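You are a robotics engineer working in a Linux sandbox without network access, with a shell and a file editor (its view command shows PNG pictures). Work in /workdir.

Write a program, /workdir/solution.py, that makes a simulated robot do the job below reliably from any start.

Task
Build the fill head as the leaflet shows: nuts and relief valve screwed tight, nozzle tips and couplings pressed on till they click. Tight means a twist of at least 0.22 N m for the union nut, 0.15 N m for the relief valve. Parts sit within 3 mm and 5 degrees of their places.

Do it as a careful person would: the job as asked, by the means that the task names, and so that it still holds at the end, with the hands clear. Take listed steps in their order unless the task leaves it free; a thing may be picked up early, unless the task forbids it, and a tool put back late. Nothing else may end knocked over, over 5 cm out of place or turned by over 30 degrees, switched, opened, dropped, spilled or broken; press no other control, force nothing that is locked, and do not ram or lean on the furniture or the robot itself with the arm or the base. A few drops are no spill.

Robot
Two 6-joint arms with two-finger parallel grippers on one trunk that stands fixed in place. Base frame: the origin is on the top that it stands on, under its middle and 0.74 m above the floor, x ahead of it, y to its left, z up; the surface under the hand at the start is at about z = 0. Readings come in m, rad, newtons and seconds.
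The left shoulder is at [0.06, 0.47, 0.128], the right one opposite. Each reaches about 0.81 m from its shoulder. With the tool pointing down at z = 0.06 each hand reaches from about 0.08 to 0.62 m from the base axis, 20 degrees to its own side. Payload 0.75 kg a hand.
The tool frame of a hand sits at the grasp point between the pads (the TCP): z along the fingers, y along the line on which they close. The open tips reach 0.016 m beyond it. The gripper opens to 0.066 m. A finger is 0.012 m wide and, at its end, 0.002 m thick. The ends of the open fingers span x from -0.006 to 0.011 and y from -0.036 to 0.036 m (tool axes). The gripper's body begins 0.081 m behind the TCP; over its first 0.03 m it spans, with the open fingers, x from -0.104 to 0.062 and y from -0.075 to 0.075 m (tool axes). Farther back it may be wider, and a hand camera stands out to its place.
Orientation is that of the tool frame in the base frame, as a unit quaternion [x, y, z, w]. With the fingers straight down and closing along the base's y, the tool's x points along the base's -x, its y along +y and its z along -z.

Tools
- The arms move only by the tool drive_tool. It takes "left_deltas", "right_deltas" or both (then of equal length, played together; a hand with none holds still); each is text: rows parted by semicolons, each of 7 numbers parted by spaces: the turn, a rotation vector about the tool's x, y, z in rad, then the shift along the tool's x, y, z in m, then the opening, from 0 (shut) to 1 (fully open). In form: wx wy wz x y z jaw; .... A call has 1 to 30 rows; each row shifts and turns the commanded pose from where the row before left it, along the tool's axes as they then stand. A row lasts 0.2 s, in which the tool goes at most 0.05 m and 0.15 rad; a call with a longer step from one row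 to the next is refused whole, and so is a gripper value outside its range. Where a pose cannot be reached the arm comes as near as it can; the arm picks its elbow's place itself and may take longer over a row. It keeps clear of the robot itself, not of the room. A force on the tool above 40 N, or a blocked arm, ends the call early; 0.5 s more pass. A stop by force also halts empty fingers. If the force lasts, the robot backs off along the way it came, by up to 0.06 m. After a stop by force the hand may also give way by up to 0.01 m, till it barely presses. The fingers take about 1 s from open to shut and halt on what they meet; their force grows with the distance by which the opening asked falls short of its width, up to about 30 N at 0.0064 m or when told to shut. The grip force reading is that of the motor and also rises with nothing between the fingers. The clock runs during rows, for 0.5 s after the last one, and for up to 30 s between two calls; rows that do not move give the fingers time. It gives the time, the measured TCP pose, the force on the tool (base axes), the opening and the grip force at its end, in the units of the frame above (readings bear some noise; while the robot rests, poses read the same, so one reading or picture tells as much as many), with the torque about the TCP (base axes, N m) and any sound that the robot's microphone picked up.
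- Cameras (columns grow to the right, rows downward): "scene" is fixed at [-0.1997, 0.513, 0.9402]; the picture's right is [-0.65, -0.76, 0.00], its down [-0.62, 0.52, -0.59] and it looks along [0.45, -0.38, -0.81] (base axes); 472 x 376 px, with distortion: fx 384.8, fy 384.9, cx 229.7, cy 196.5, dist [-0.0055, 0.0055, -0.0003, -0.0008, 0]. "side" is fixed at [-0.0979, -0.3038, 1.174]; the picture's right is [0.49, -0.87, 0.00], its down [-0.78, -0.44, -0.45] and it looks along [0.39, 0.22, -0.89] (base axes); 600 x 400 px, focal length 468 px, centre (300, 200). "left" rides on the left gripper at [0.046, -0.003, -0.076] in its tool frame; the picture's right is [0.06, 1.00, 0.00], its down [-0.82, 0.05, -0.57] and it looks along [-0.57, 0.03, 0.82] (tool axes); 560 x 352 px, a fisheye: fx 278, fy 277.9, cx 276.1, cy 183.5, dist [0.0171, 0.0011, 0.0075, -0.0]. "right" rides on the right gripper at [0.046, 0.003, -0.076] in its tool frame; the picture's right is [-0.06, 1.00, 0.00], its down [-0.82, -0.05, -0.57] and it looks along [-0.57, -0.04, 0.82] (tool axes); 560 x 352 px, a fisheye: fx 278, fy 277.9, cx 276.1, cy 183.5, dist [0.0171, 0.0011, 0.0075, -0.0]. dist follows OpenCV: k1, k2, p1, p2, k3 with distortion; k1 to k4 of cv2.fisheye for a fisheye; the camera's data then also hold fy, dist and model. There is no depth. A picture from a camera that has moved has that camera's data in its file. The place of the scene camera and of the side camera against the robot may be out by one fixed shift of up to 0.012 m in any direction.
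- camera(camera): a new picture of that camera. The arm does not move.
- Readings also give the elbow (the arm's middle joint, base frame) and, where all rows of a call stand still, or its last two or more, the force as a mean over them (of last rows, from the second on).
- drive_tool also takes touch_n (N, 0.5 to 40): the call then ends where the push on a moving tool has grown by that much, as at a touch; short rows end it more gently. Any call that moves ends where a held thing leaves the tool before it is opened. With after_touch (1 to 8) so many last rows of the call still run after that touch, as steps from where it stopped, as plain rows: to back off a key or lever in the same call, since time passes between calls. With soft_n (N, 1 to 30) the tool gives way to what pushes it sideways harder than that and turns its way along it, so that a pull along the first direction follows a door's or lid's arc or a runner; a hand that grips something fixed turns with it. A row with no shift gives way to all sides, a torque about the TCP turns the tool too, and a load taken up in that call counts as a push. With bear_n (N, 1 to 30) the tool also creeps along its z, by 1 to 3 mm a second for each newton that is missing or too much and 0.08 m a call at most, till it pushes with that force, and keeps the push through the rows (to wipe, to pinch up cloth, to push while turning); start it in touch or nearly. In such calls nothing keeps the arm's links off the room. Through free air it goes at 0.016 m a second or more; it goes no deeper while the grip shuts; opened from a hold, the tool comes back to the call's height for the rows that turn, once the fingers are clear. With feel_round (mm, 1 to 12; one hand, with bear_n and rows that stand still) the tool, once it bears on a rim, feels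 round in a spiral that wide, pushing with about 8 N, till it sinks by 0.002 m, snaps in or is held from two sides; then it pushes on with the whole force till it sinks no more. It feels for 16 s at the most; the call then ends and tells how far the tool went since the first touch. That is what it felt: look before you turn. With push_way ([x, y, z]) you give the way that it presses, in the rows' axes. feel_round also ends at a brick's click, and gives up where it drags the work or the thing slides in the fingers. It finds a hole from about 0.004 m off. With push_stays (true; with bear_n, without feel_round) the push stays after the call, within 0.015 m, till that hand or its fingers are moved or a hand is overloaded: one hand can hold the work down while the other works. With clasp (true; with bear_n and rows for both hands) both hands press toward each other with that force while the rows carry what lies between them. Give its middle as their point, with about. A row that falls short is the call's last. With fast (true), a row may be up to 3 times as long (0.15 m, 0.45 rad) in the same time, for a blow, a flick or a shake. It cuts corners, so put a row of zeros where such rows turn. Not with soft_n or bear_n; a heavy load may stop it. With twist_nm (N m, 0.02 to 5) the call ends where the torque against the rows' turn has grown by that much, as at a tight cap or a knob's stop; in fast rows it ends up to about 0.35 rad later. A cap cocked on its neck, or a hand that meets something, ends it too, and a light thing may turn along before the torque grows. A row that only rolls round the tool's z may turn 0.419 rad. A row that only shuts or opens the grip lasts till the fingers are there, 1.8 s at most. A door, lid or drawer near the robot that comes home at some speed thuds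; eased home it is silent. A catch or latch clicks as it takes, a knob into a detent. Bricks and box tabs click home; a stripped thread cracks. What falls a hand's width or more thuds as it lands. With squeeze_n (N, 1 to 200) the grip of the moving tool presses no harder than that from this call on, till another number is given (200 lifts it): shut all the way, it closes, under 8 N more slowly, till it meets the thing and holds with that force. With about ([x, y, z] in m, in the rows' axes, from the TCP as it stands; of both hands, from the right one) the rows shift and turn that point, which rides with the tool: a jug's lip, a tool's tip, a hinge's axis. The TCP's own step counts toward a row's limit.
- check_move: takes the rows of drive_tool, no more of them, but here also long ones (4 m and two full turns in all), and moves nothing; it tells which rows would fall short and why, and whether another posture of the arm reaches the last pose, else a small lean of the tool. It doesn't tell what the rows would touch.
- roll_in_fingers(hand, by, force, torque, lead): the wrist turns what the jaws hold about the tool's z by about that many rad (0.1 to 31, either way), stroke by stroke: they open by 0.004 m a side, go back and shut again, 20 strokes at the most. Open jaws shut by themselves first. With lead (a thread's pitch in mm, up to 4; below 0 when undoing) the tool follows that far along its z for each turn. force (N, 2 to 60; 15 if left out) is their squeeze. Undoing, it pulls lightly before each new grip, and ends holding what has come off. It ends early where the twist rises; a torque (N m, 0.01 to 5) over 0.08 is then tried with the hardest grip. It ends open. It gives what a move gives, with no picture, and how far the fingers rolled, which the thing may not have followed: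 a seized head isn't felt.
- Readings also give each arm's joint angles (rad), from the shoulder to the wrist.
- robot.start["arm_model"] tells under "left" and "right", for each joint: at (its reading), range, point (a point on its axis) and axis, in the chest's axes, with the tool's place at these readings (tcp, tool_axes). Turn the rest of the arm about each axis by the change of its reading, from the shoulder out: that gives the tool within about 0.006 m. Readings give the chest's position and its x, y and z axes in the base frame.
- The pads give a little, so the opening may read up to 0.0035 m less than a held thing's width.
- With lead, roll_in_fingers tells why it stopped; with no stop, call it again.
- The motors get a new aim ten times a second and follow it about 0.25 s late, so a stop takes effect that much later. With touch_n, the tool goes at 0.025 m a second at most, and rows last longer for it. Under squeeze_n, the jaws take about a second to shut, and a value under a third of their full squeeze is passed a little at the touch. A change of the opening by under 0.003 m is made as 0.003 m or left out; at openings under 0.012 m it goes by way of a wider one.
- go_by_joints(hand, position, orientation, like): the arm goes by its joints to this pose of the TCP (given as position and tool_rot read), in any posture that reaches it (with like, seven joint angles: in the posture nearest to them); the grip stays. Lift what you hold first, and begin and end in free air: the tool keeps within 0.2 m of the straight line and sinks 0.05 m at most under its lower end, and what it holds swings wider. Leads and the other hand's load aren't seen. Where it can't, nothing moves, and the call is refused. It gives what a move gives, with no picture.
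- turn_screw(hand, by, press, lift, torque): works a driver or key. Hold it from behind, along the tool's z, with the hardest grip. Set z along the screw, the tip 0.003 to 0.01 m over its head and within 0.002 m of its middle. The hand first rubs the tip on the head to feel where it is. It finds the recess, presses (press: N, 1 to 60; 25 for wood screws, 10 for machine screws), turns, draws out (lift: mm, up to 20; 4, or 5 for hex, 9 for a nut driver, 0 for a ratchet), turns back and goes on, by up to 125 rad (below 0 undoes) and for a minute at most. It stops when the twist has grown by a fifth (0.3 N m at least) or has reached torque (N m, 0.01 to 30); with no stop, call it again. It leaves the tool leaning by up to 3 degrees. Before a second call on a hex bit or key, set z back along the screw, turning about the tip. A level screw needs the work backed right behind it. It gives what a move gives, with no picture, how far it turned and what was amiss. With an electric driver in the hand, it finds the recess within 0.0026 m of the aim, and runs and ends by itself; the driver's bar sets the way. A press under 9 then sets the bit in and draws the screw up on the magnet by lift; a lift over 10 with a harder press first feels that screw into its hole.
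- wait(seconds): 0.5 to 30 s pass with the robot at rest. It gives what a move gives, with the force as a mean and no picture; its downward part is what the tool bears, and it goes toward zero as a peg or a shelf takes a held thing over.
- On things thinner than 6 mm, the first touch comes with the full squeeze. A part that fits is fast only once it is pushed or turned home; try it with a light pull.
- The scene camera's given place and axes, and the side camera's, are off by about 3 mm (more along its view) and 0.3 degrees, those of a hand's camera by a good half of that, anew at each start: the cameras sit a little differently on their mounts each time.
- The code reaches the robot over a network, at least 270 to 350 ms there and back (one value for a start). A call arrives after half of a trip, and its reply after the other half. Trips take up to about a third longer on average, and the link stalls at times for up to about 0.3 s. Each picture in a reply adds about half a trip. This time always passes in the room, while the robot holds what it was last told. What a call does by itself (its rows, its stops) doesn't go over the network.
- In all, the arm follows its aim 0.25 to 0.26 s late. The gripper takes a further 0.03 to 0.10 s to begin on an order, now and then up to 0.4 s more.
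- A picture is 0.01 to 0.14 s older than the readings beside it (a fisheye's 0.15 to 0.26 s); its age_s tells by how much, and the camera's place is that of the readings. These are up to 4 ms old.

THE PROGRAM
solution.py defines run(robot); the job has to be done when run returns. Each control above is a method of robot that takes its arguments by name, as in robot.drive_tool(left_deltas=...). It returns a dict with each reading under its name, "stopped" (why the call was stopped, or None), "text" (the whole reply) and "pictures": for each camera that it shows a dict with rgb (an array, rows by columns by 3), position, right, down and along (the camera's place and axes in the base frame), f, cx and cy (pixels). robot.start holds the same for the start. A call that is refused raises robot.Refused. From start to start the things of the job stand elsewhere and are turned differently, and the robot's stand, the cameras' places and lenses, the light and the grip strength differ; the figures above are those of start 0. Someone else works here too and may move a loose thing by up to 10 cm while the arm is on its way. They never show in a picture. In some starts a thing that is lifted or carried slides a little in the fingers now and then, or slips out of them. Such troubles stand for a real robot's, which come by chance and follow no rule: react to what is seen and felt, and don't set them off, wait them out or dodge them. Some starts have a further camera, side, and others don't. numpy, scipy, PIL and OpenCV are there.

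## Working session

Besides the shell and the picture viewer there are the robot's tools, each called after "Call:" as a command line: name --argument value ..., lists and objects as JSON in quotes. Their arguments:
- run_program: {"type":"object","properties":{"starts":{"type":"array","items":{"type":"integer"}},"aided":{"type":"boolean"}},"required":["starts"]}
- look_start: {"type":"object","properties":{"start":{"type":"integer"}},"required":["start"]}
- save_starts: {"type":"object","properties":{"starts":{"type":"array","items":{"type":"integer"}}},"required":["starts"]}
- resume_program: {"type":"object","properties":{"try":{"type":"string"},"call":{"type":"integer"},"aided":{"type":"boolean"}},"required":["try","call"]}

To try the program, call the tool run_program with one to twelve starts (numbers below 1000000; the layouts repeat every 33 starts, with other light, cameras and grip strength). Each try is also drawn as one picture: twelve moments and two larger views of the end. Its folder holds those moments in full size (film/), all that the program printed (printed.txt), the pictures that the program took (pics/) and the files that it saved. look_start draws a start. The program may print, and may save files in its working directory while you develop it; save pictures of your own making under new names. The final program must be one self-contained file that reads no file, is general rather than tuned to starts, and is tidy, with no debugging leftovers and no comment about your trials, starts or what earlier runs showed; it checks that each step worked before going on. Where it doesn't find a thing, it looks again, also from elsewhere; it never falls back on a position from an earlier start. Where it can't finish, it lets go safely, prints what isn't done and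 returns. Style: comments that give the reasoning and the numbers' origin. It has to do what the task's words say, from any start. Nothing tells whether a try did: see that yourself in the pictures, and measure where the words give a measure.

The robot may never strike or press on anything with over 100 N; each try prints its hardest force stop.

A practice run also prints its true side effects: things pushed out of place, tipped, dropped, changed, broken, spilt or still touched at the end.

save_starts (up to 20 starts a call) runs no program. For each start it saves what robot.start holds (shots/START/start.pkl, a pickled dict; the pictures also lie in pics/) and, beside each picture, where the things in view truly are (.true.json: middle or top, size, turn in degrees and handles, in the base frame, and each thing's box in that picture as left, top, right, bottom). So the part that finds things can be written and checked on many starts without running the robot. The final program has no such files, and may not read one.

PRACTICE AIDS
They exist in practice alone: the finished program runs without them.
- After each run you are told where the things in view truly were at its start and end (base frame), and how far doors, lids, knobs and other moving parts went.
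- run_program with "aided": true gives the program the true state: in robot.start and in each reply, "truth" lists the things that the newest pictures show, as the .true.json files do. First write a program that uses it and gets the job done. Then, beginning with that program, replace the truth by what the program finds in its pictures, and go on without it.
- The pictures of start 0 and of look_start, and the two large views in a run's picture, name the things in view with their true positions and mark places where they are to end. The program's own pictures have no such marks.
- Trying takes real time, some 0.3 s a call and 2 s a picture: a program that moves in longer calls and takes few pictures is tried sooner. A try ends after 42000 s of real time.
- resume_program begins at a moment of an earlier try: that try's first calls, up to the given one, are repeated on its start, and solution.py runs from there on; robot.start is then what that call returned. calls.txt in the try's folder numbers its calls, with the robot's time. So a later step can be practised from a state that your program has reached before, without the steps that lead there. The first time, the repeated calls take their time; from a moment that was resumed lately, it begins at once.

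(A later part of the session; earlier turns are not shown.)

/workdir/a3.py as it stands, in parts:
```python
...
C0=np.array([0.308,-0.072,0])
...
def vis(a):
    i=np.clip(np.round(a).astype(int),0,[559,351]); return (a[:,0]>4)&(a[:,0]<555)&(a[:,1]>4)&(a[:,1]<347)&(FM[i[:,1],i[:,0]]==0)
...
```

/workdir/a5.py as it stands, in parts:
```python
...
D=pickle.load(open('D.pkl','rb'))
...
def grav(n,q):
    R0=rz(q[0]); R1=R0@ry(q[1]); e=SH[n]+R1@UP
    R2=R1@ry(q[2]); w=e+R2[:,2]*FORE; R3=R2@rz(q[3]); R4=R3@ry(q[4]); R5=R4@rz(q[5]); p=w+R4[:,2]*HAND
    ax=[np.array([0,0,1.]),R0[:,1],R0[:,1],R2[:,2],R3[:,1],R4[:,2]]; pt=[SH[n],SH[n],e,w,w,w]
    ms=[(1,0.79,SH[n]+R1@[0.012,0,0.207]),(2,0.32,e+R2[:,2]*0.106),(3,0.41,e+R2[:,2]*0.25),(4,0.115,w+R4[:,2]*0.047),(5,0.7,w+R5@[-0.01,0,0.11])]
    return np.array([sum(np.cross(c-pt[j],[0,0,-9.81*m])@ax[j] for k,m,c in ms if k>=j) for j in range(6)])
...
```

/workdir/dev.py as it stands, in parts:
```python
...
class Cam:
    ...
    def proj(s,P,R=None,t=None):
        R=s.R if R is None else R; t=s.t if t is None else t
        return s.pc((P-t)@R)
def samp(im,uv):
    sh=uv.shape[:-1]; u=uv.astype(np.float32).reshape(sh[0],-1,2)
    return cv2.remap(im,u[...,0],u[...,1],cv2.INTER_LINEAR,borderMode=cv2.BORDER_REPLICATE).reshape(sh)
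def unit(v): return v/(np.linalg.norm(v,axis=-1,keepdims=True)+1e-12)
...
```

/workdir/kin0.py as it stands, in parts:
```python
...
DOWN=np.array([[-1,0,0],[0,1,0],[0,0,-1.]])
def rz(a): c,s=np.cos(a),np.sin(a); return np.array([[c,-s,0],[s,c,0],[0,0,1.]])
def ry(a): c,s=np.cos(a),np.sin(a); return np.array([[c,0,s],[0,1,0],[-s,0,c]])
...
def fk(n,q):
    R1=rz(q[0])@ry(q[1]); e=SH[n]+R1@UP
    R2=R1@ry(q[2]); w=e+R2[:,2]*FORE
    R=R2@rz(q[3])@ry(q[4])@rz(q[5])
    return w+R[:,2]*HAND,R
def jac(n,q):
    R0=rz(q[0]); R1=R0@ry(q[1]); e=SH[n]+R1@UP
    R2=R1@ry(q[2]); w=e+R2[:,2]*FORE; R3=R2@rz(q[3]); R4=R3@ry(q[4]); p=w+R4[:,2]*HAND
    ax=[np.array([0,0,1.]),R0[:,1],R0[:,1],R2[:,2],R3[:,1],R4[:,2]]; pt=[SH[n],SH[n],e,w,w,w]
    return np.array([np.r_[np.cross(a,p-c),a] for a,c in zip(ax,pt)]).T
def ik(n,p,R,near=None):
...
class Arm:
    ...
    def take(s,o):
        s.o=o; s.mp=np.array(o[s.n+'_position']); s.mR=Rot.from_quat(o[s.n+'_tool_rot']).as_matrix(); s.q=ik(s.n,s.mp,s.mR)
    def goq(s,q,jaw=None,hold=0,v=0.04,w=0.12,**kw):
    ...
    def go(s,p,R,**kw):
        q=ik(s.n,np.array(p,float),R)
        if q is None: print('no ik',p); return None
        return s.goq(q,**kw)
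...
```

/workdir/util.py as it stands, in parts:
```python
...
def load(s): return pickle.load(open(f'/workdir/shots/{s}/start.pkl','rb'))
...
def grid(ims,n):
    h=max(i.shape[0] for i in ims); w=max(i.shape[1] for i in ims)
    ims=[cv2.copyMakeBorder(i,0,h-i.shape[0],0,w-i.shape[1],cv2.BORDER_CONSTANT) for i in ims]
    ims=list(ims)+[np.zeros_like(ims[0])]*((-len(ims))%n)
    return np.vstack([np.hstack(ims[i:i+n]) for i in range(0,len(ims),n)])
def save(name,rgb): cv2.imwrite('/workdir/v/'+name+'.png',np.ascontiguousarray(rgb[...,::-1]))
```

```bash
cd /workdir; grep -v left_ runs/006_start0/printed.txt; python3 -c "
from util import *
L=[e for e in pickle.load(open('runs/006_start0/log.pkl','rb')) if e['kind']=='pic']
ims=[]
for i in range(0,16):
    im=(255*(L[i]['pic']['rgb']/255)**0.6).astype(np.uint8); im=im[::-1,::-1][:,120:440].copy(); cv2.putText(im,str(i),(5,20),0,0.7,(255,255,0),2); ims.append(im)
save('m',grid(ims,6))
"
```

```text
t: 4.0
right_position: [0.3804, -0.0997, 0.1964]
right_tool_rot: [-0.415, 0.91, -0.004, -0.003]
right_force: [-2.1, -2.2, 0.2]
right_moment: [0.05, -0.12, -0.05]
right_gripper_width: 0.0661
right_grip_force: 0.1
right_joint angles: [0.859, 0.487, 0.0, 0.981, -0.005, 1.682, 0.002]
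right_elbow: [0.186, -0.3241, 0.3652]
chest position: [-0.0, 0.0001, 0.1281]
chest axes: [[1.0, 0.0, 0.0], [0.0, 1.0, 0.0], [0.0, 0.0, 1.0]]
t: 5.1
right_position: [0.3804, -0.0996, 0.1961]
right_tool_rot: [-0.416, 0.91, -0.003, -0.003]
right_force: [-1.2, -2.0, 0.7]
right_mean force: [-2.16, -2.55, 0.05]
right_moment: [0.04, -0.08, -0.01]
right_gripper_width: 0.0661
right_grip_force: 0.1
right_joint angles: [0.859, 0.487, 0.0, 0.981, -0.003, 1.682, 0.002]
right_elbow: [0.186, -0.3241, 0.3652]
right joints allow a turn about the tool's z of: [2.967, -2.967]
chest position: [-0.0, 0.0001, 0.1281]
chest axes: [[1.0, 0.0, 0.0], [0.0, 1.0, 0.0], [0.0, 0.0, 1.0]]
0 0.0 23.4
0.15 0.0099 0.0
0.3 0.0201 0.0
0.5 0.0331 0.0
0.75 0.049 0.0
1 0.0661 0.1
```

View /workdir/v/m.png

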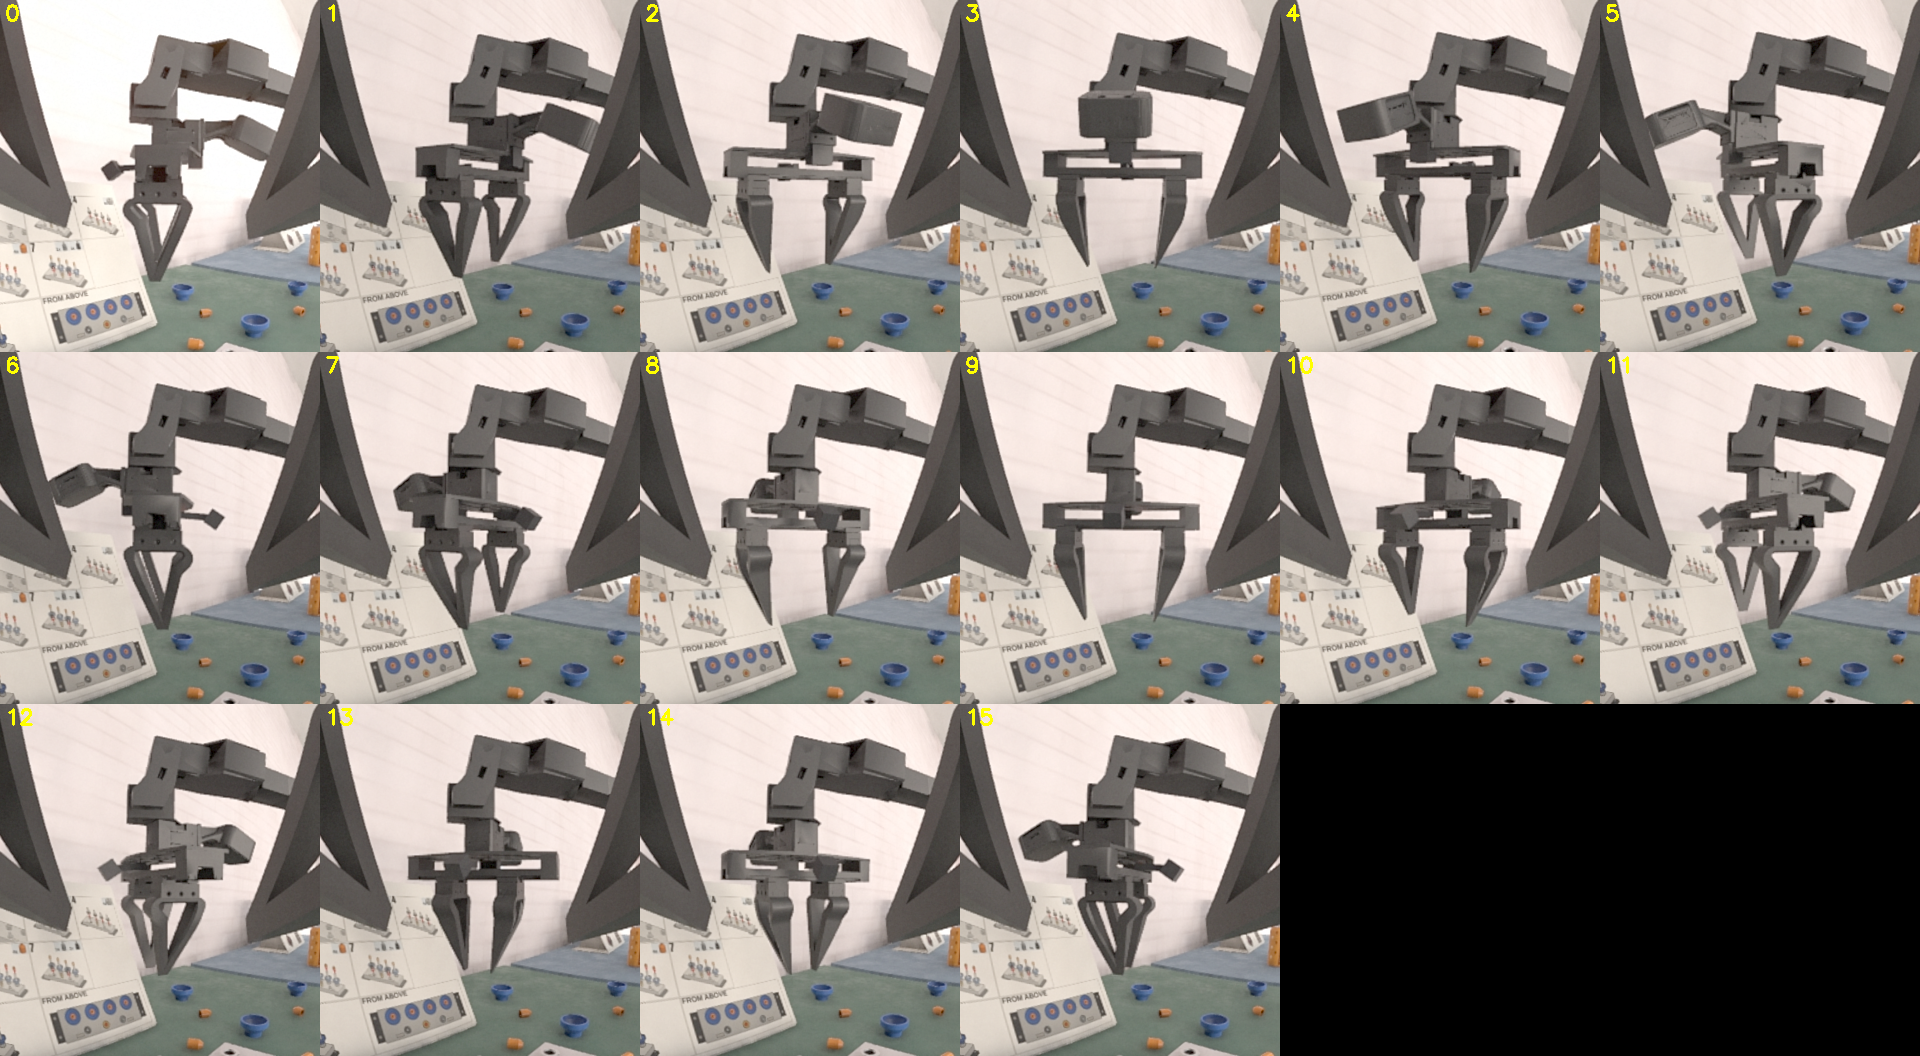

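```bash
cd /workdir; cat > a6.py <<'E'
from dev import *
import importlib.util,sys
src=open('a5.py').read().split('def res')[0]; exec(src)
cal={'right':(np.radians([0.38,-0.01,-0.55,-1.55,1.17,-2.19]),np.radians([0.07,-0.28,-0.13]),np.array([-2,1.65,2.37])*1e-3,np.array([-0.46,-10.31,14.67])*1e-3,np.array([0,0.43,2.78,7.17,3.35,0])*1e-3),
'left':(np.radians([0.64,0.23,-1.26,-2.04,-1.23,2.03]),np.radians([0.19,-0.26,0.13]),np.array([-1.94,-1.82,0.81])*1e-3,np.array([7.07,-10.97,13.78])*1e-3,np.array([0,-0.26,4.06,14.64,0.6,0])*1e-3)}
L=[e for e in pickle.load(open('runs/006_start0/log.pkl','rb')) if e['kind']=='pic']
def pose(n,o):
    q=ik(n,np.array(o[n+'_position']),Rot.from_quat(o[n+'_tool_rot']).as_matrix()); c=cal[n]; p,R=fk(n,q+c[0]+c[4]*grav(n,q)); return p-c[3],R
d=D[('runs/005_start0','left')][0]
xs=np.arange(-.12,.08,.001); ys=np.arange(-.09,.09,.001); zs=np.arange(-.17,.03,.001)
X=np.stack(np.meshgrid(xs,ys,zs,indexing='ij'),-1).astype(np.float32); occ=np.zeros(X.shape[:3],np.uint8)
ims=[]
for i,e in enumerate(L[:12]):
    cam=Cam(e['pic']); p,R=pose('left',e['o']); Rc=R@Rot.from_rotvec(cal['left'][1]).as_matrix()@d['Rm']; tc=p+R@(d['tm']+cal['left'][2])
    pr,Rr=pose('right',e['o']); Rc=Rr.T@Rc; tc=Rr.T@(tc-pr)
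    f=cam.rgb.astype(np.float32); fg=((f.mean(2)<85)&(f[...,1]-f[...,0]<6)).astype(np.float32)
    for k in range(len(xs)): occ[k]+=samp(fg,cam.proj(X[k],Rc,tc))<0.5
    if i in (0,6,3,9):
        if i in (0,6): A,B=np.meshgrid(np.arange(-.12,.08,.00025),np.arange(-.17,.03,.00025)); P=np.stack([A,A*0+np.sign(tc[1])*0.034,B],-1)
        else: A,B=np.meshgrid(np.arange(-.1,.1,.00025),np.arange(-.17,.03,.00025)); P=np.stack([A*0,A,B],-1)
        uv=cam.proj(P,Rc,tc).astype(np.float32); im=cv2.remap((255*(cam.rgb/255)**.6).astype(np.uint8),uv[...,0],uv[...,1],cv2.INTER_CUBIC); ims.append(im)
h=occ<=0
out=[]
for ax,a0 in ((1,-120),(0,-90)):
    im=cv2.resize((255-np.clip(h.sum(ax)*30,0,200)).astype(np.uint8).T,None,fx=4,fy=4,interpolation=cv2.INTER_NEAREST); im=np.dstack([im]*3)
    for k in range(0,800,40):
        cv2.line(im,(k,0),(k,800),(255,120,120),1); cv2.line(im,(0,k),(800,k),(255,120,120),1); cv2.putText(im,str(a0+k//4),(k,10),0,.35,(0,0,255)); cv2.putText(im,str(-170+k//4),(0,k),0,.35,(0,0,255))
    out.append(im)
save('m',grid(out,2))
E
python3 a6.py
```

```text
(no output)
```

View /workdir/v/m.png

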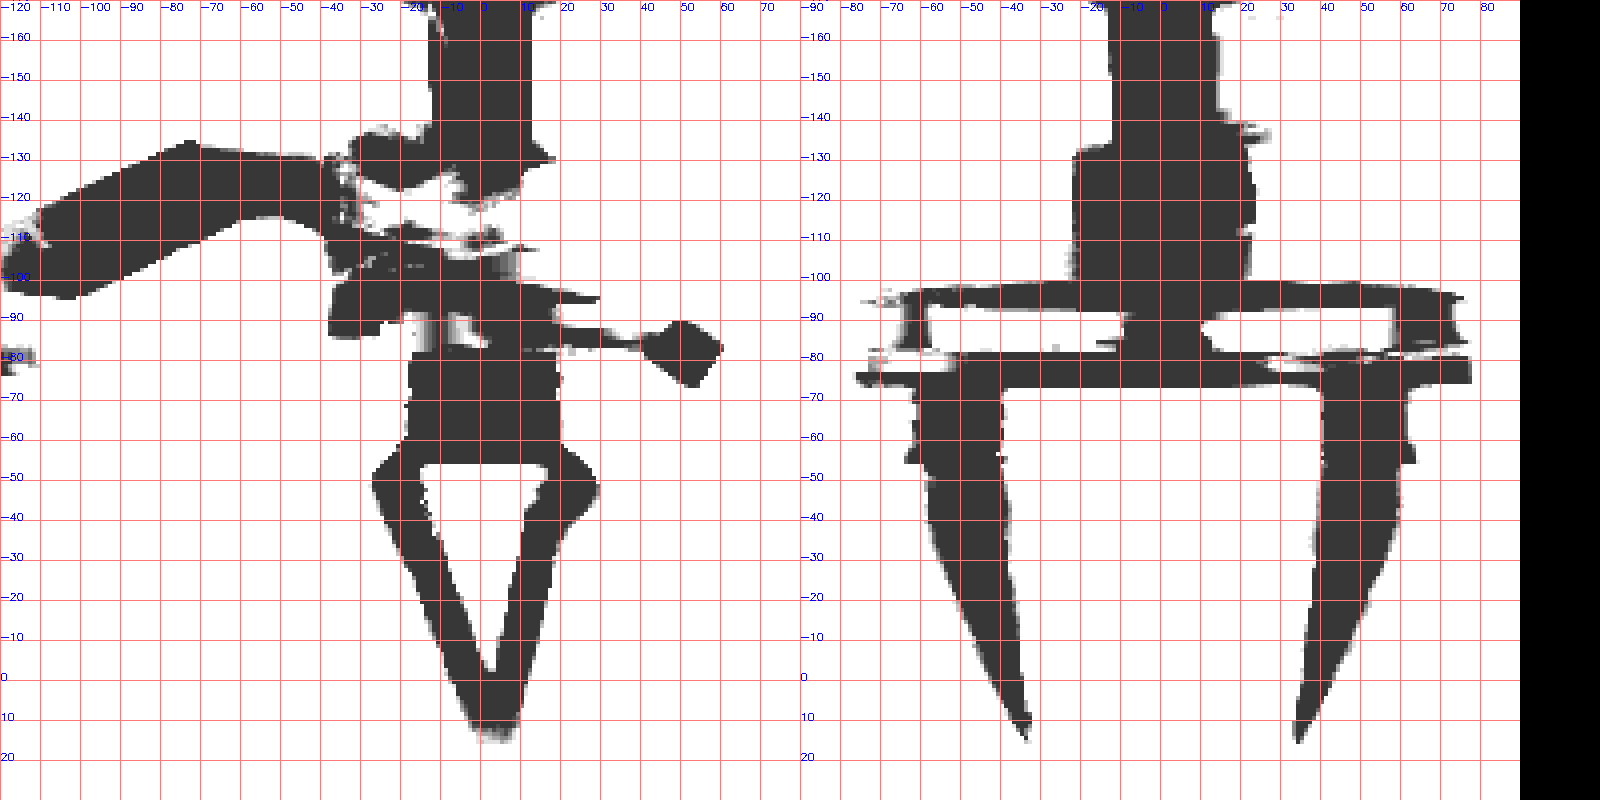

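```bash
cd /workdir
cat > a7.py <<'E'
from dev import *
V=[v for v in pickle.load(open('poses.pkl','rb')) if v['frac']>0.9]
Ls={}
def getcam(v):
    if v['run'] not in Ls: Ls[v['run']]=[e for e in pickle.load(open(v['run']+'/log.pkl','rb')) if e['kind']=='pic']
    c=Cam(Ls[v['run']][v['i']]['pic']); c.R=v['R']; c.t=v['t']; return c
from a3 import vis,C0
def rect(cam,c,u,w,S=0.03,res=0.00015):
    s=np.arange(-S,S,res); A,B=np.meshgrid(s,-s); uv=cam.proj(c+A[...,None]*u+B[...,None]*w).astype(np.float32)
    im=cv2.remap(cam.rgb,uv[...,0],uv[...,1],cv2.INTER_CUBIC).copy()
    for k in np.arange(-S,S+1e-6,0.005):
        i=int(round((k+S)/res)); big=round(k*1000)%10==0
        cv2.line(im,(i,0),(i,10 if big else 5),(255,255,0)); cv2.line(im,(0,i),(10 if big else 5,i),(255,255,0))
        for m in np.arange(-S,S+1e-6,0.01):
            if big: cv2.circle(im,(i,int(round((m+S)/res))),1,(0,255,255),-1)
    return im
def best(c,elev,n=1):
    sc=[]
    for v in V:
        cam=Cam.__new__(Cam); cam.p=v['e']['pic']; d=v['t']-c; a=cam.proj(c+np.array([[0,0,0],[.015,0,0],[-.015,0,0],[0,.015,0],[0,-.015,0],[0,0,.015]]),v['R'],v['t'])
        if vis(a).all(): sc.append((np.linalg.norm(d)*(1+3*abs(np.arcsin(unit(d)[2])-elev)),v))
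    return [v for s,v in sorted(sc,key=lambda x:x[0])[:n]]
if __name__=='__main__':
    ims=[]
    for c in ([.022,-.035,.028],[.022,.035,.028],[-.029,0,.028],[-.029,-.07,.028],[-.029,.07,.028]):
        c=C0+c+[0,0,0.01]
        for v in best(c,0.2,1):
            cam=getcam(v); d=unit((cam.t-c)*[1,1,0]); print(np.degrees(np.arcsin(unit(cam.t-c)[2])),np.linalg.norm(cam.t-c))
            ims.append(rect(cam,c,np.cross([0,0,1],d),np.array([0,0,1.]),0.025,0.000132))
    for c in ([.42,-.147,-.002],[.23,.003,-.002],[.42,-.24,-.004],[.428,.028,.005],[.25,-.29,-.004]):
        c=np.array(c)
        for v in best(c,1.57,1):
            cam=getcam(v); print(np.degrees(np.arcsin(unit(cam.t-c)[2])),np.linalg.norm(cam.t-c))
            ims.append(rect(cam,c,np.array([0,-1.,0]),np.array([1.,0,0]),0.035,0.000185))
    save('m',grid(ims,5))
E
python3 a7.py
```

```text
24.294695304193503 0.1715114368162944
17.354753105538602 0.23656718452311137
20.209700380999784 0.20426544827269463
28.876073641849946 0.21025035289466484
15.121395991442167 0.2705036657652664
72.46330821204226 0.3160518684060376
77.26933381551049 0.22331425541598393
67.72286159613 0.25727573606767234
54.54153646589455 0.23575291482604493
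56.696753710699554 0.28640768400558714
```

View /workdir/v/m.png

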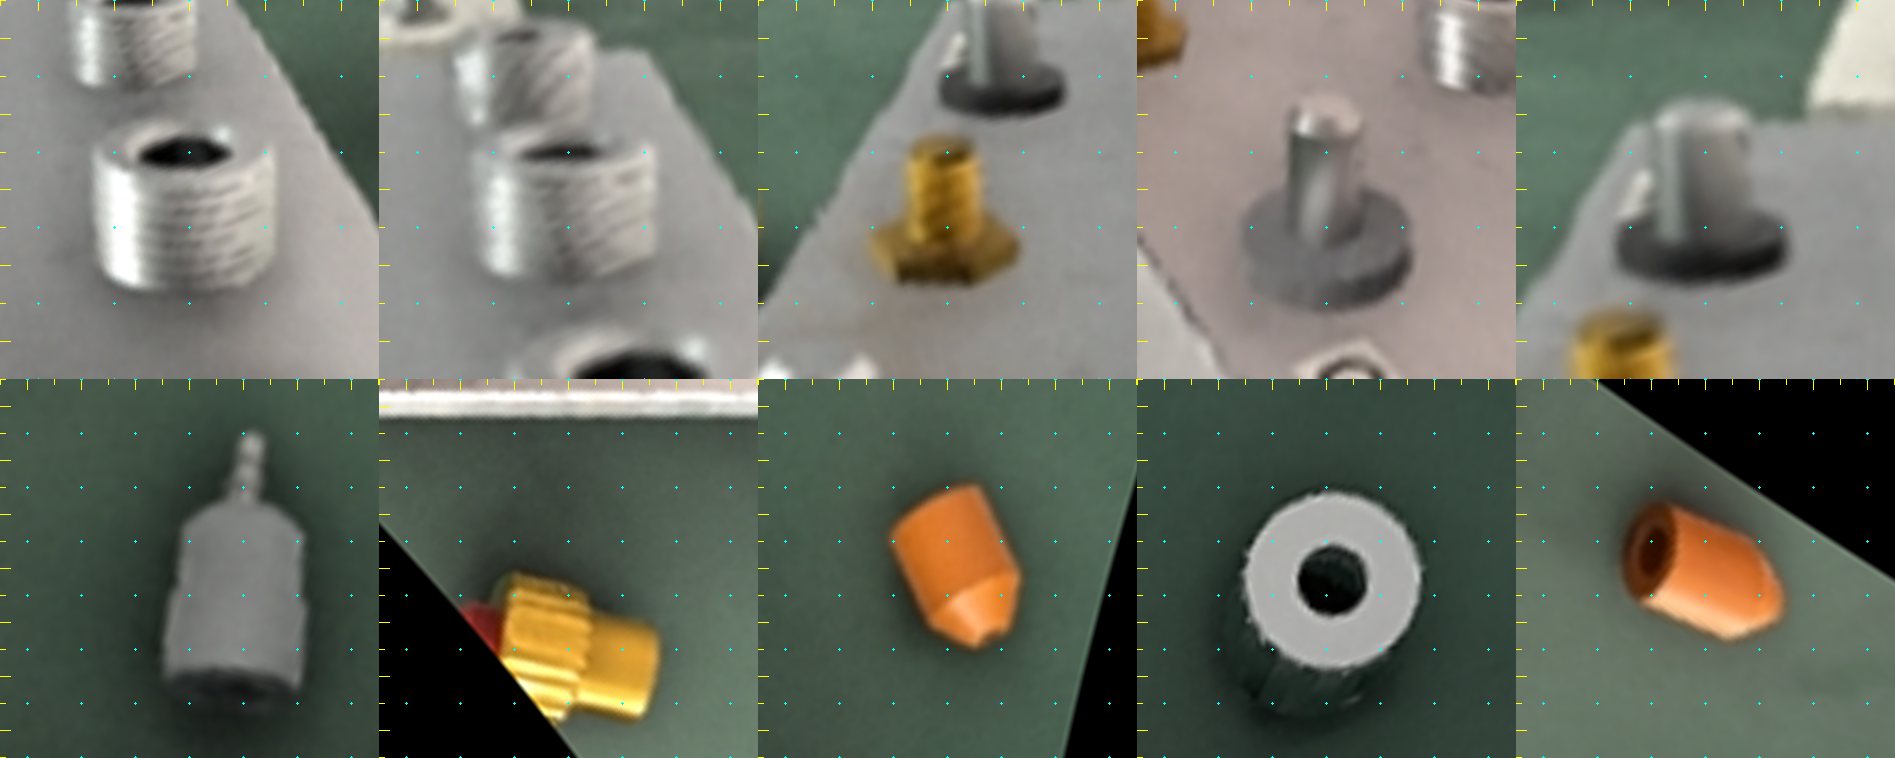

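```bash
cd /workdir; cat > a8.py <<'E'
from dev import *
from scipy.optimize import least_squares
exec(open('a5.py').read().split('def res')[0])
np.set_printoptions(precision=1)
for runs in (['004_start0','005_start0'],['004_start4'],['005_start33'],['005_start66']):
 for n in ('right','left'):
  rows=[]
  for run in runs:
    L=[e for e in pickle.load(open('runs/'+run+'/log.pkl','rb')) if e['kind']=='move' and e['arm']==n]
    Q=[ik(n,np.array(e['o'][n+'_position']),Rot.from_quat(e['o'][n+'_tool_rot']).as_matrix()) for e in L]
    for i in range(1,len(L)):
        if abs(Q[i][4])<0.5: continue
        dq=Q[i]-Q[i-1]; rows.append((L[i]['qc'],Q[i],np.sign(dq)*(abs(dq)>0.008),grav(n,Q[i]),np.linalg.inv(jac(n,Q[i])),fk(n,Q[i])[0]))
  QC,Q,S,Gv,Ji,P=[np.array(x) for x in zip(*rows)]
  def res(x):
    tw=np.c_[x[:3]+np.cross(x[3:6],P-[0.35,0,0.2]),np.tile(x[3:6],(len(P),1))]; qc=QC+np.einsum('nij,nj->ni',Ji,tw)
    pred=qc+x[6:12]*Gv-S*(x[12:18]+x[18:24]*abs(Gv))
    return (Q-pred)*abs(S)*1e3
  s=least_squares(lambda x:np.r_[res(x).ravel(),x[6:12]*30,x[18:24]*100],np.zeros(24),loss='soft_l1',f_scale=2); x=s.x; r=res(x)
  print(runs[0],n[0],'X',x[:6]*1e3,'sag',x[6:12]*1e3,'h',x[12:18]*1e3,'mu',x[18:24]*1e3,'rms',np.sqrt((r**2).sum(0)/abs(S).sum(0)))
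print(Gv.min(0),Gv.max(0))
E
python3 a8.py
```

```text
004_start0 r X [  1.4   1.1   5.2   0.7 -17.4   1.5] sag [  0.    2.9   2.8   4.4  -5.2 -41.3] h [ 2.3  7.8 71.2  2.8  3.6  2.8] mu [  0.    1.6 -16.7  -3.4   6.5  -6.8] rms [1.8 2.6 4.7 3.2 3.3 3.3]
004_start0 l X [  1.5  -1.2   4.6  -0.9 -12.7  -0.1] sag [ 0.   3.1  2.6  1.7  6.  -4.7] h [ 2.  11.7 49.   2.   3.8  2.7] mu [ -0.    1.3 -10.5  13.3  -2.6  16.9] rms [2.4 3.  4.7 2.9 4.3 3.4]
004_start4 r X [  0.9   1.8   2.3  -1.5 -17.4   1.7] sag [ -0.    2.6   1.1  -5.3  62.3 -57.8] h [  2.5   9.8 -58.7   1.9   2.4   1.7] mu [-0.   1.2 16.4 29.1 -0.2  1.2] rms [2.4 5.6 6.4 2.1 4.1 3.6]
004_start4 l X [  2.   -1.5   2.3  -0.1 -13.6  -0.2] sag [-0.   2.4  1.2 15.9 61.1 19.8] h [   2.8    5.6 -218.     2.5    2.6    3.7] mu [ 0.   2.1 58.8  2.2 -1.1  0.6] rms [3.4 4.4 8.7 2.9 4.9 3.7]
005_start33 r X [  1.   -0.1   2.   -4.1 -15.    1. ] sag [ 0.   2.5  1.6 -4.4  6.5  9.9] h [ 1.9  8.  15.7  1.3  4.7  3.3] mu [ 0.   1.6 -2.1  5.6 -4.6  1.8] rms [2.1 2.7 3.8 2.8 3.2 3.6]
005_start33 l X [ -0.   -0.3   5.6  -3.3 -13.7  -1.7] sag [  0.    3.2   1.    5.4   8.  -80.7] h [ 2.8 14.6  5.   1.   2.5  3.6] mu [ 0.   0.8  1.2 15.2  6.   8. ] rms [2.1 3.4 7.2 3.2 5.3 4.3]
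005_start66 r X [  0.8  -0.3   3.4  -2.1 -16.3   0.9] sag [-0.   3.2  1.4  8.1 11.3 33.2] h [ 0.7 10.  70.8  1.   4.9  3.7] mu [  0.    1.4 -16.4   3.2  -2.6   4.2] rms [3.1 4.2 7.5 4.2 5.3 7.1]
005_start66 l X [  1.6  -1.8   7.1 -10.2 -10.6  -0.5] sag [ 0.   2.8  2.8  3.6 10.5 24.8] h [  2.1  11.2 -10.4   3.4   6.1   2.8] mu [-0.   1.2  4.8  6.4 -9.3 -3.7] rms [2.3 3.2 6.5 3.1 5.5 4.4]
[ 0.   2.5  3.5 -0.2  0.1 -0. ] [0.  8.9 4.1 0.4 0.5 0. ]
```

```bash
cd /workdir; cat kin0.py > solution.py; cat >> solution.py <<'E'
def run(robot):
    log=[]; rng=np.random.default_rng(2)
    np.set_printoptions(precision=1,suppress=True,linewidth=200)
    for n,sg in (('right',-1),('left',1)):
        a=Arm(robot,n,log)
        a.go([0.3,sg*0.4,0.25],DOWN)
        o=robot.go_by_joints(hand=n,position=list(a.p),orientation=list(Rot.from_matrix(a.R).as_quat())); a.take(o); k=0
        while k<14:
            p=np.array([rng.uniform(0.2,0.42),sg*rng.uniform(-0.05,0.5),rng.uniform(0.18,0.22)]); az=np.arctan2(p[1]-sg*0.47,p[0]-0.06)
            R=rz(az+rng.uniform(-.6,.6))@ry(-rng.uniform(-0.2,1.1))@DOWN; q=ik(n,p,R)
            if q is None or q[2]<0.35 or q[2]>2.7 or abs(q[4])<0.4 or abs(q[3])>1.4 or q[4]>2.1 or q[1]<-1: continue
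            k+=1; a.goq(q,hold=2)
            for j in range(4): a.goq(q+rng.normal(0,0.025,6),hold=2)
        if n=='left': break
        az=np.arctan2(0.47-0.2,0.25); R=rz(az)@DOWN
        a.go([0.3,-0.2,0.15],R,jaw=0.); a.go([0.3,-0.2,0.075],R)
        def show(t):
            o=a.o; q=a.q; print(t,'p',a.mp*1e3,'q-qc',(q-a.qc)*1e3,'F',o[n+'_force'],'tau',np.round(jac(n,q).T@np.r_[o[n+'_force'],o[n+'_moment']],2).tolist(),o['stopped'])
        for z in np.arange(0.065,-0.02,-0.008): a.go([0.3,-0.2,z],R,hold=1); show(round(z*1e3))
        a.go([0.3,-0.2,0.1],R,hold=1); show('up')
        a.go([0.3,-0.2,0.0],R,touch_n=4); show('touch'); print(a.o['text'][:400])
        a.goq(a.qc,hold=1); show('stay')
        a.go([0.3,-0.2,0.05],R,hold=1); show('up50')
        a.go([0.3,-0.2,0.2],R,jaw=1.); a.go([0.3,-0.47,0.25],DOWN)
    pickle.dump(log,open('log.pkl','wb'))
E
```

```text
(no output)
```

Call:
run_program --starts '[0]'

```text
start 0: the program ran to its end; ended at 293 s after 163 calls; force stops 3, the hardest at 58 N; side effects: none; picture: runs/007_start0/film.png
truly, at the start (base frame, m): fill tube middle [0.319, 0.345, 0.066], turned -92.0 degrees; can bell middle [0.364, -0.358, 0.015], turned 137.0 degrees; fill tube middle [0.318, 0.3, 0.066], turned -92.0 degrees; can bell middle [0.578, -0.431, 0.015], turned -54.0 degrees; fill tube middle [0.316, 0.256, 0.066], turned -92.0 degrees; can bell middle [0.346, -0.628, 0.015], turned -25.0 degrees; fill tube middle [0.314, 0.211, 0.066], turned -92.0 degrees; can bell middle [0.146, -0.215, 0.015], turned 42.0 degrees; union nut middle [0.078, 0.276, 0.009], turned -59.0 degrees; nozzle tip middle [0.31, -0.492, 0.009], turned -25.0 degrees; union nut middle [0.428, 0.018, 0.009],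 turned -163.0 degrees; nozzle tip middle [0.421, -0.251, 0.009], turned -155.0 degrees; union nut middle [0.587, 0.28, 0.009], turned 36.0 degrees; nozzle tip middle [0.25, -0.299, 0.009], turned -113.0 degrees; union nut middle [0.459, 0.182, 0.009], turned -136.0 degrees; nozzle tip middle [0.476, -0.373, 0.009], turned -123.0 degrees
truly, at the end (base frame, m): fill tube middle [0.319, 0.345, 0.066], turned -92.0 degrees; can bell middle [0.364, -0.358, 0.015], turned 137.0 degrees; fill tube middle [0.318, 0.3, 0.066], turned -92.0 degrees; can bell middle [0.578, -0.431, 0.015], turned -54.0 degrees; fill tube middle [0.316, 0.256, 0.066], turned -92.0 degrees; can bell middle [0.346, -0.628, 0.015], turned -25.0 degrees; fill tube middle [0.314, 0.211, 0.066], turned -92.0 degrees; can bell middle [0.146, -0.215, 0.015], turned 42.0 degrees; union nut middle [0.078, 0.276, 0.009], turned -59.0 degrees; nozzle tip middle [0.31, -0.492, 0.009], turned -25.0 degrees; union nut middle [0.428, 0.018, 0.009], turned -163.0 degrees; nozzle tip middle [0.421, -0.251, 0.009], turned -155.0 degrees; union nut middle [0.587, 0.28, 0.009], turned 36.0 degrees; nozzle tip middle [0.25, -0.299, 0.009], turned -113.0 degrees; union nut middle [0.459, 0.182, 0.009], turned -136.0 degrees; nozzle tip middle [0.476, -0.373, 0.009], turned -123.0 degrees
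ight hand): the force on the tool passed its limit at 58 N (the readings are from after the stop); the commanded pose is now the measured one t: 151.0
left_position: [0.3151, 0.4727, 0.3312]
left_tool_rot: [0.002, 1.0, 0.0, -0.004]
left_force: [0.0, -0.3, -0.2]
left_moment: [0.02, 0.0, -0.01]
left_gripper_width: 0.0661
left_grip_force: 0.0
left_joint angles: [-0.01, -0.283, 0.0, 1.522, 0.0, 1.913, -0.014]
left_elbow: [0.033, 0.4701, 0.432
-7 p [ 300.  -201.5   61.3] q-qc [  -1.1 -167.1  -35.3   -3.7  157.6    1.3] F [-1.3, -2.0, 2.3] tau [-0.13, -0.69, 0.21, -0.08, 0.43, -0.0] stopped in row 2 (right hand): the force on the tool passed its limit at 58 N (the readings are from after the stop); the commanded pose is now the measured one
-15 p [ 300.1 -201.4   61.2] q-qc [  -0.6 -186.4  -39.7   -4.7  179.5    2.3] F [-3.0, -3.6, 18.6] tau [-0.05, -5.72, -2.58, -0.04, 1.43, -0.01] None
up p [ 295.9 -205.4  158.2] q-qc [  2.2 -94.1 -86.7  -6.8 161.8   4.3] F [0.5, -0.8, -6.0] tau [-0.36, 1.9, 1.63, -0.2, -0.14, 0.04] None
stopped in row 1 (right hand): the force on the tool changed by as much as was asked; the commanded pose now lies on the row's line, as far along as the tool got t: 155.6
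left_position: [0.3151, 0.4727, 0.3312]
left_tool_rot: [0.002, 1.0, 0.0, -0.004]
left_force: [0.6, -0.6, -0.1]
left_moment: [-0.02, 0.02, 0.0]
left_gripper_width: 0.0661
left_grip_force: 0.0
left_joint angles: [-0.01, -0.284, 0.0, 1.522, 0.0, 1.913, -0.014]
left_elbow: [0.033, 0.4701, 0.432
touch p [ 297.2 -203.8  157.2] q-qc [   1.2 -277.5 -216.3   -4.5  460.5    2.8] F [0.6, 1.1, -1.1] tau [0.12, 0.22, -0.21, 0.02, -0.45, -0.02] stopped in row 1 (right hand): the force on the tool changed by as much as was asked; the commanded pose now lies on the row's line, as far along as the tool got
t: 155.6
left_position: [0.3151, 0.4727, 0.3312]
left_tool_rot: [0.002, 1.0, 0.0, -0.004]
left_force: [0.6, -0.6, -0.1]
left_moment: [-0.02, 0.02, 0.0]
left_gripper_width: 0.0661
left_grip_force: 0.0
left_joint angles: [-0.01, -0.284, 0.0, 1.522, 0.0, 1.913, -0.014]
left_elbow: [0.033, 0.4701, 0.4328]
right_position: [0.2972, -0.2038, 0.1572]
right_tool_rot: [-0.4, 0.916, 0.005, 0.016]
right_force
stay p [ 297.  -203.7  157.2] q-qc [   1.8 -277.7 -216.1   -4.5  460.5    1.6] F [3.1, 3.0, 1.0] tau [-0.09, -0.03, -1.27, -0.06, -0.67, -0.02] None
up50 p [ 294.7 -206.1  198.4] q-qc [   3.  -198.6 -273.7   -5.8  455.2    4.1] F [0.5, -0.8, -5.0] tau [-0.29, 1.52, 1.34, -0.21, -0.16, -0.03] None
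```

```bash
cd /workdir; cat > a9.py <<'E'
from dev import *
exec(open('a5.py').read().split('def res')[0])
np.set_printoptions(precision=1)
for n in ('right','left'):
    L=[e for e in pickle.load(open('runs/007_start0/log.pkl','rb')) if e['kind']=='move' and e['arm']==n][:71]
    Q=np.array([ik(n,np.array(e['o'][n+'_position']),Rot.from_quat(e['o'][n+'_tool_rot']).as_matrix()) for e in L]); QC=np.array([e['qc'] for e in L])
    G=np.array([grav(n,q) for q in Q])[1:]; dq=np.diff(Q,axis=0); E=(Q-QC)[1:]*1e3
    for j in range(6):
        m=abs(dq[:,j])>0.008; s=np.sign(dq[m,j]); g=G[m,j]; A=np.c_[s*0+1,g,-s,-s*abs(g)]
        x=np.linalg.lstsq(A,E[m,j],rcond=1e-3)[0]; print(n,j,x,'rms',(E[m,j]-A@x).std().round(1), 'g',g.min().round(1),g.max().round(1))
E
python3 a9.py
```

```text
right 0 [0.9 0.  2.  0. ] rms 2.5 g 0.0 0.0
right 1 [2.5 2.7 9.5 1.2] rms 2.7 g 0.5 8.0
right 2 [30.7 -5.6  7.4 -0.2] rms 3.9 g 3.8 4.4
right 3 [-1.9 11.  -0.1  0.1] rms 4.8 g -0.3 0.4
right 4 [0.1 3.  3.2 2.3] rms 4.3 g 0.1 0.6
right 5 [   1.6 -269.8    3.9 -243.4] rms 4.7 g -0.0 0.0
left 0 [-0.2  0.   2.3  0. ] rms 2.0 g 0.0 0.0
left 1 [4.5 2.9 9.5 1.5] rms 2.1 g 2.1 7.4
left 2 [10.6 -1.  -7.9  4. ] rms 2.3 g 3.7 4.1
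left 3 [1.2 5.5 2.  6. ] rms 2.9 g -0.3 0.5
left 4 [-0.8  8.2  2.8 -0.8] rms 3.0 g -0.0 0.5
left 5 [ -0.3  64.8   2.2 -27.1] rms 5.2 g -0.0 0.0
```

```bash
cd /workdir; grep -E '^-?[0-9]+ p' runs/007_start0/printed.txt | cut -c1-260
```

```text
65 p [ 299.6 -200.6   64.7] q-qc [ 0.7 -1.1  2.6 -2.1 -0.7  3. ] F [1.0, 1.5, 3.3] tau [0.07, -1.09, -1.27, 0.01, -0.15, 0.02] None
57 p [ 299.3 -200.7   60.8] q-qc [ 1.2 -9.  -2.2 -2.1 12.   3.5] F [-0.1, 0.3, 18.0] tau [0.11, -6.14, -4.32, -0.01, 0.33, -0.01] None
49 p [ 299.2 -200.8   60.6] q-qc [  1.6 -27.   -7.4  -3.   29.    4.3] F [-6.7, -5.9, 33.3] tau [0.38, -10.84, -4.87, 0.12, 2.29, 0.01] None
41 p [ 300.1 -201.5   61.1] q-qc [ -1.2 -46.1 -13.9  -3.8  48.3   1.2] F [-0.6, -1.0, 1.1] tau [-0.01, -0.34, 0.1, -0.12, 0.2, -0.07] stopped in row 2 (right hand): the force on the tool passed its limit at 48 N (the readings are from after the stop); the comm
33 p [ 300.3 -201.    60.9] q-qc [ -0.2 -60.9 -23.9  -4.8  71.3   2.7] F [-2.0, -2.2, 18.7] tau [0.03, -6.15, -3.39, -0.01, 0.94, -0.02] None
25 p [ 300.1 -201.1   60.8] q-qc [ -0.2 -85.1 -21.2  -4.3  79.3   2.5] F [-4.8, -6.7, 32.7] tau [-0.31, -10.52, -4.9, -0.14, 2.18, -0.01] None
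17 p [ 300.1 -201.2   61.1] q-qc [   0.1 -103.5  -28.2   -5.3  103.     3.3] F [0.7, 0.5, 3.3] tau [-0.11, -1.26, -1.18, 0.01, -0.2, 0.04] stopped in row 2 (right hand): the force on the tool passed its limit at 49 N (the readings are from after the stop); the
9 p [ 300.1 -201.3   61. ] q-qc [  -0.7 -122.3  -33.3   -4.2  124.2    1.9] F [-2.5, -2.9, 19.3] tau [0.01, -6.05, -3.05, -0.02, 1.29, -0.03] None
1 p [ 300.  -201.4   61. ] q-qc [  -0.3 -146.6  -31.    -4.9  135.4    2.7] F [-7.7, -8.6, 33.7] tau [-0.03, -10.34, -3.73, 0.01, 3.05, 0.03] None
-7 p [ 300.  -201.5   61.3] q-qc [  -1.1 -167.1  -35.3   -3.7  157.6    1.3] F [-1.3, -2.0, 2.3] tau [-0.13, -0.69, 0.21, -0.08, 0.43, -0.0] stopped in row 2 (right hand): the force on the tool passed its limit at 58 N (the readings are from after the stop); t
-15 p [ 300.1 -201.4   61.2] q-qc [  -0.6 -186.4  -39.7   -4.7  179.5    2.3] F [-3.0, -3.6, 18.6] tau [-0.05, -5.72, -2.58, -0.04, 1.43, -0.01] None
```

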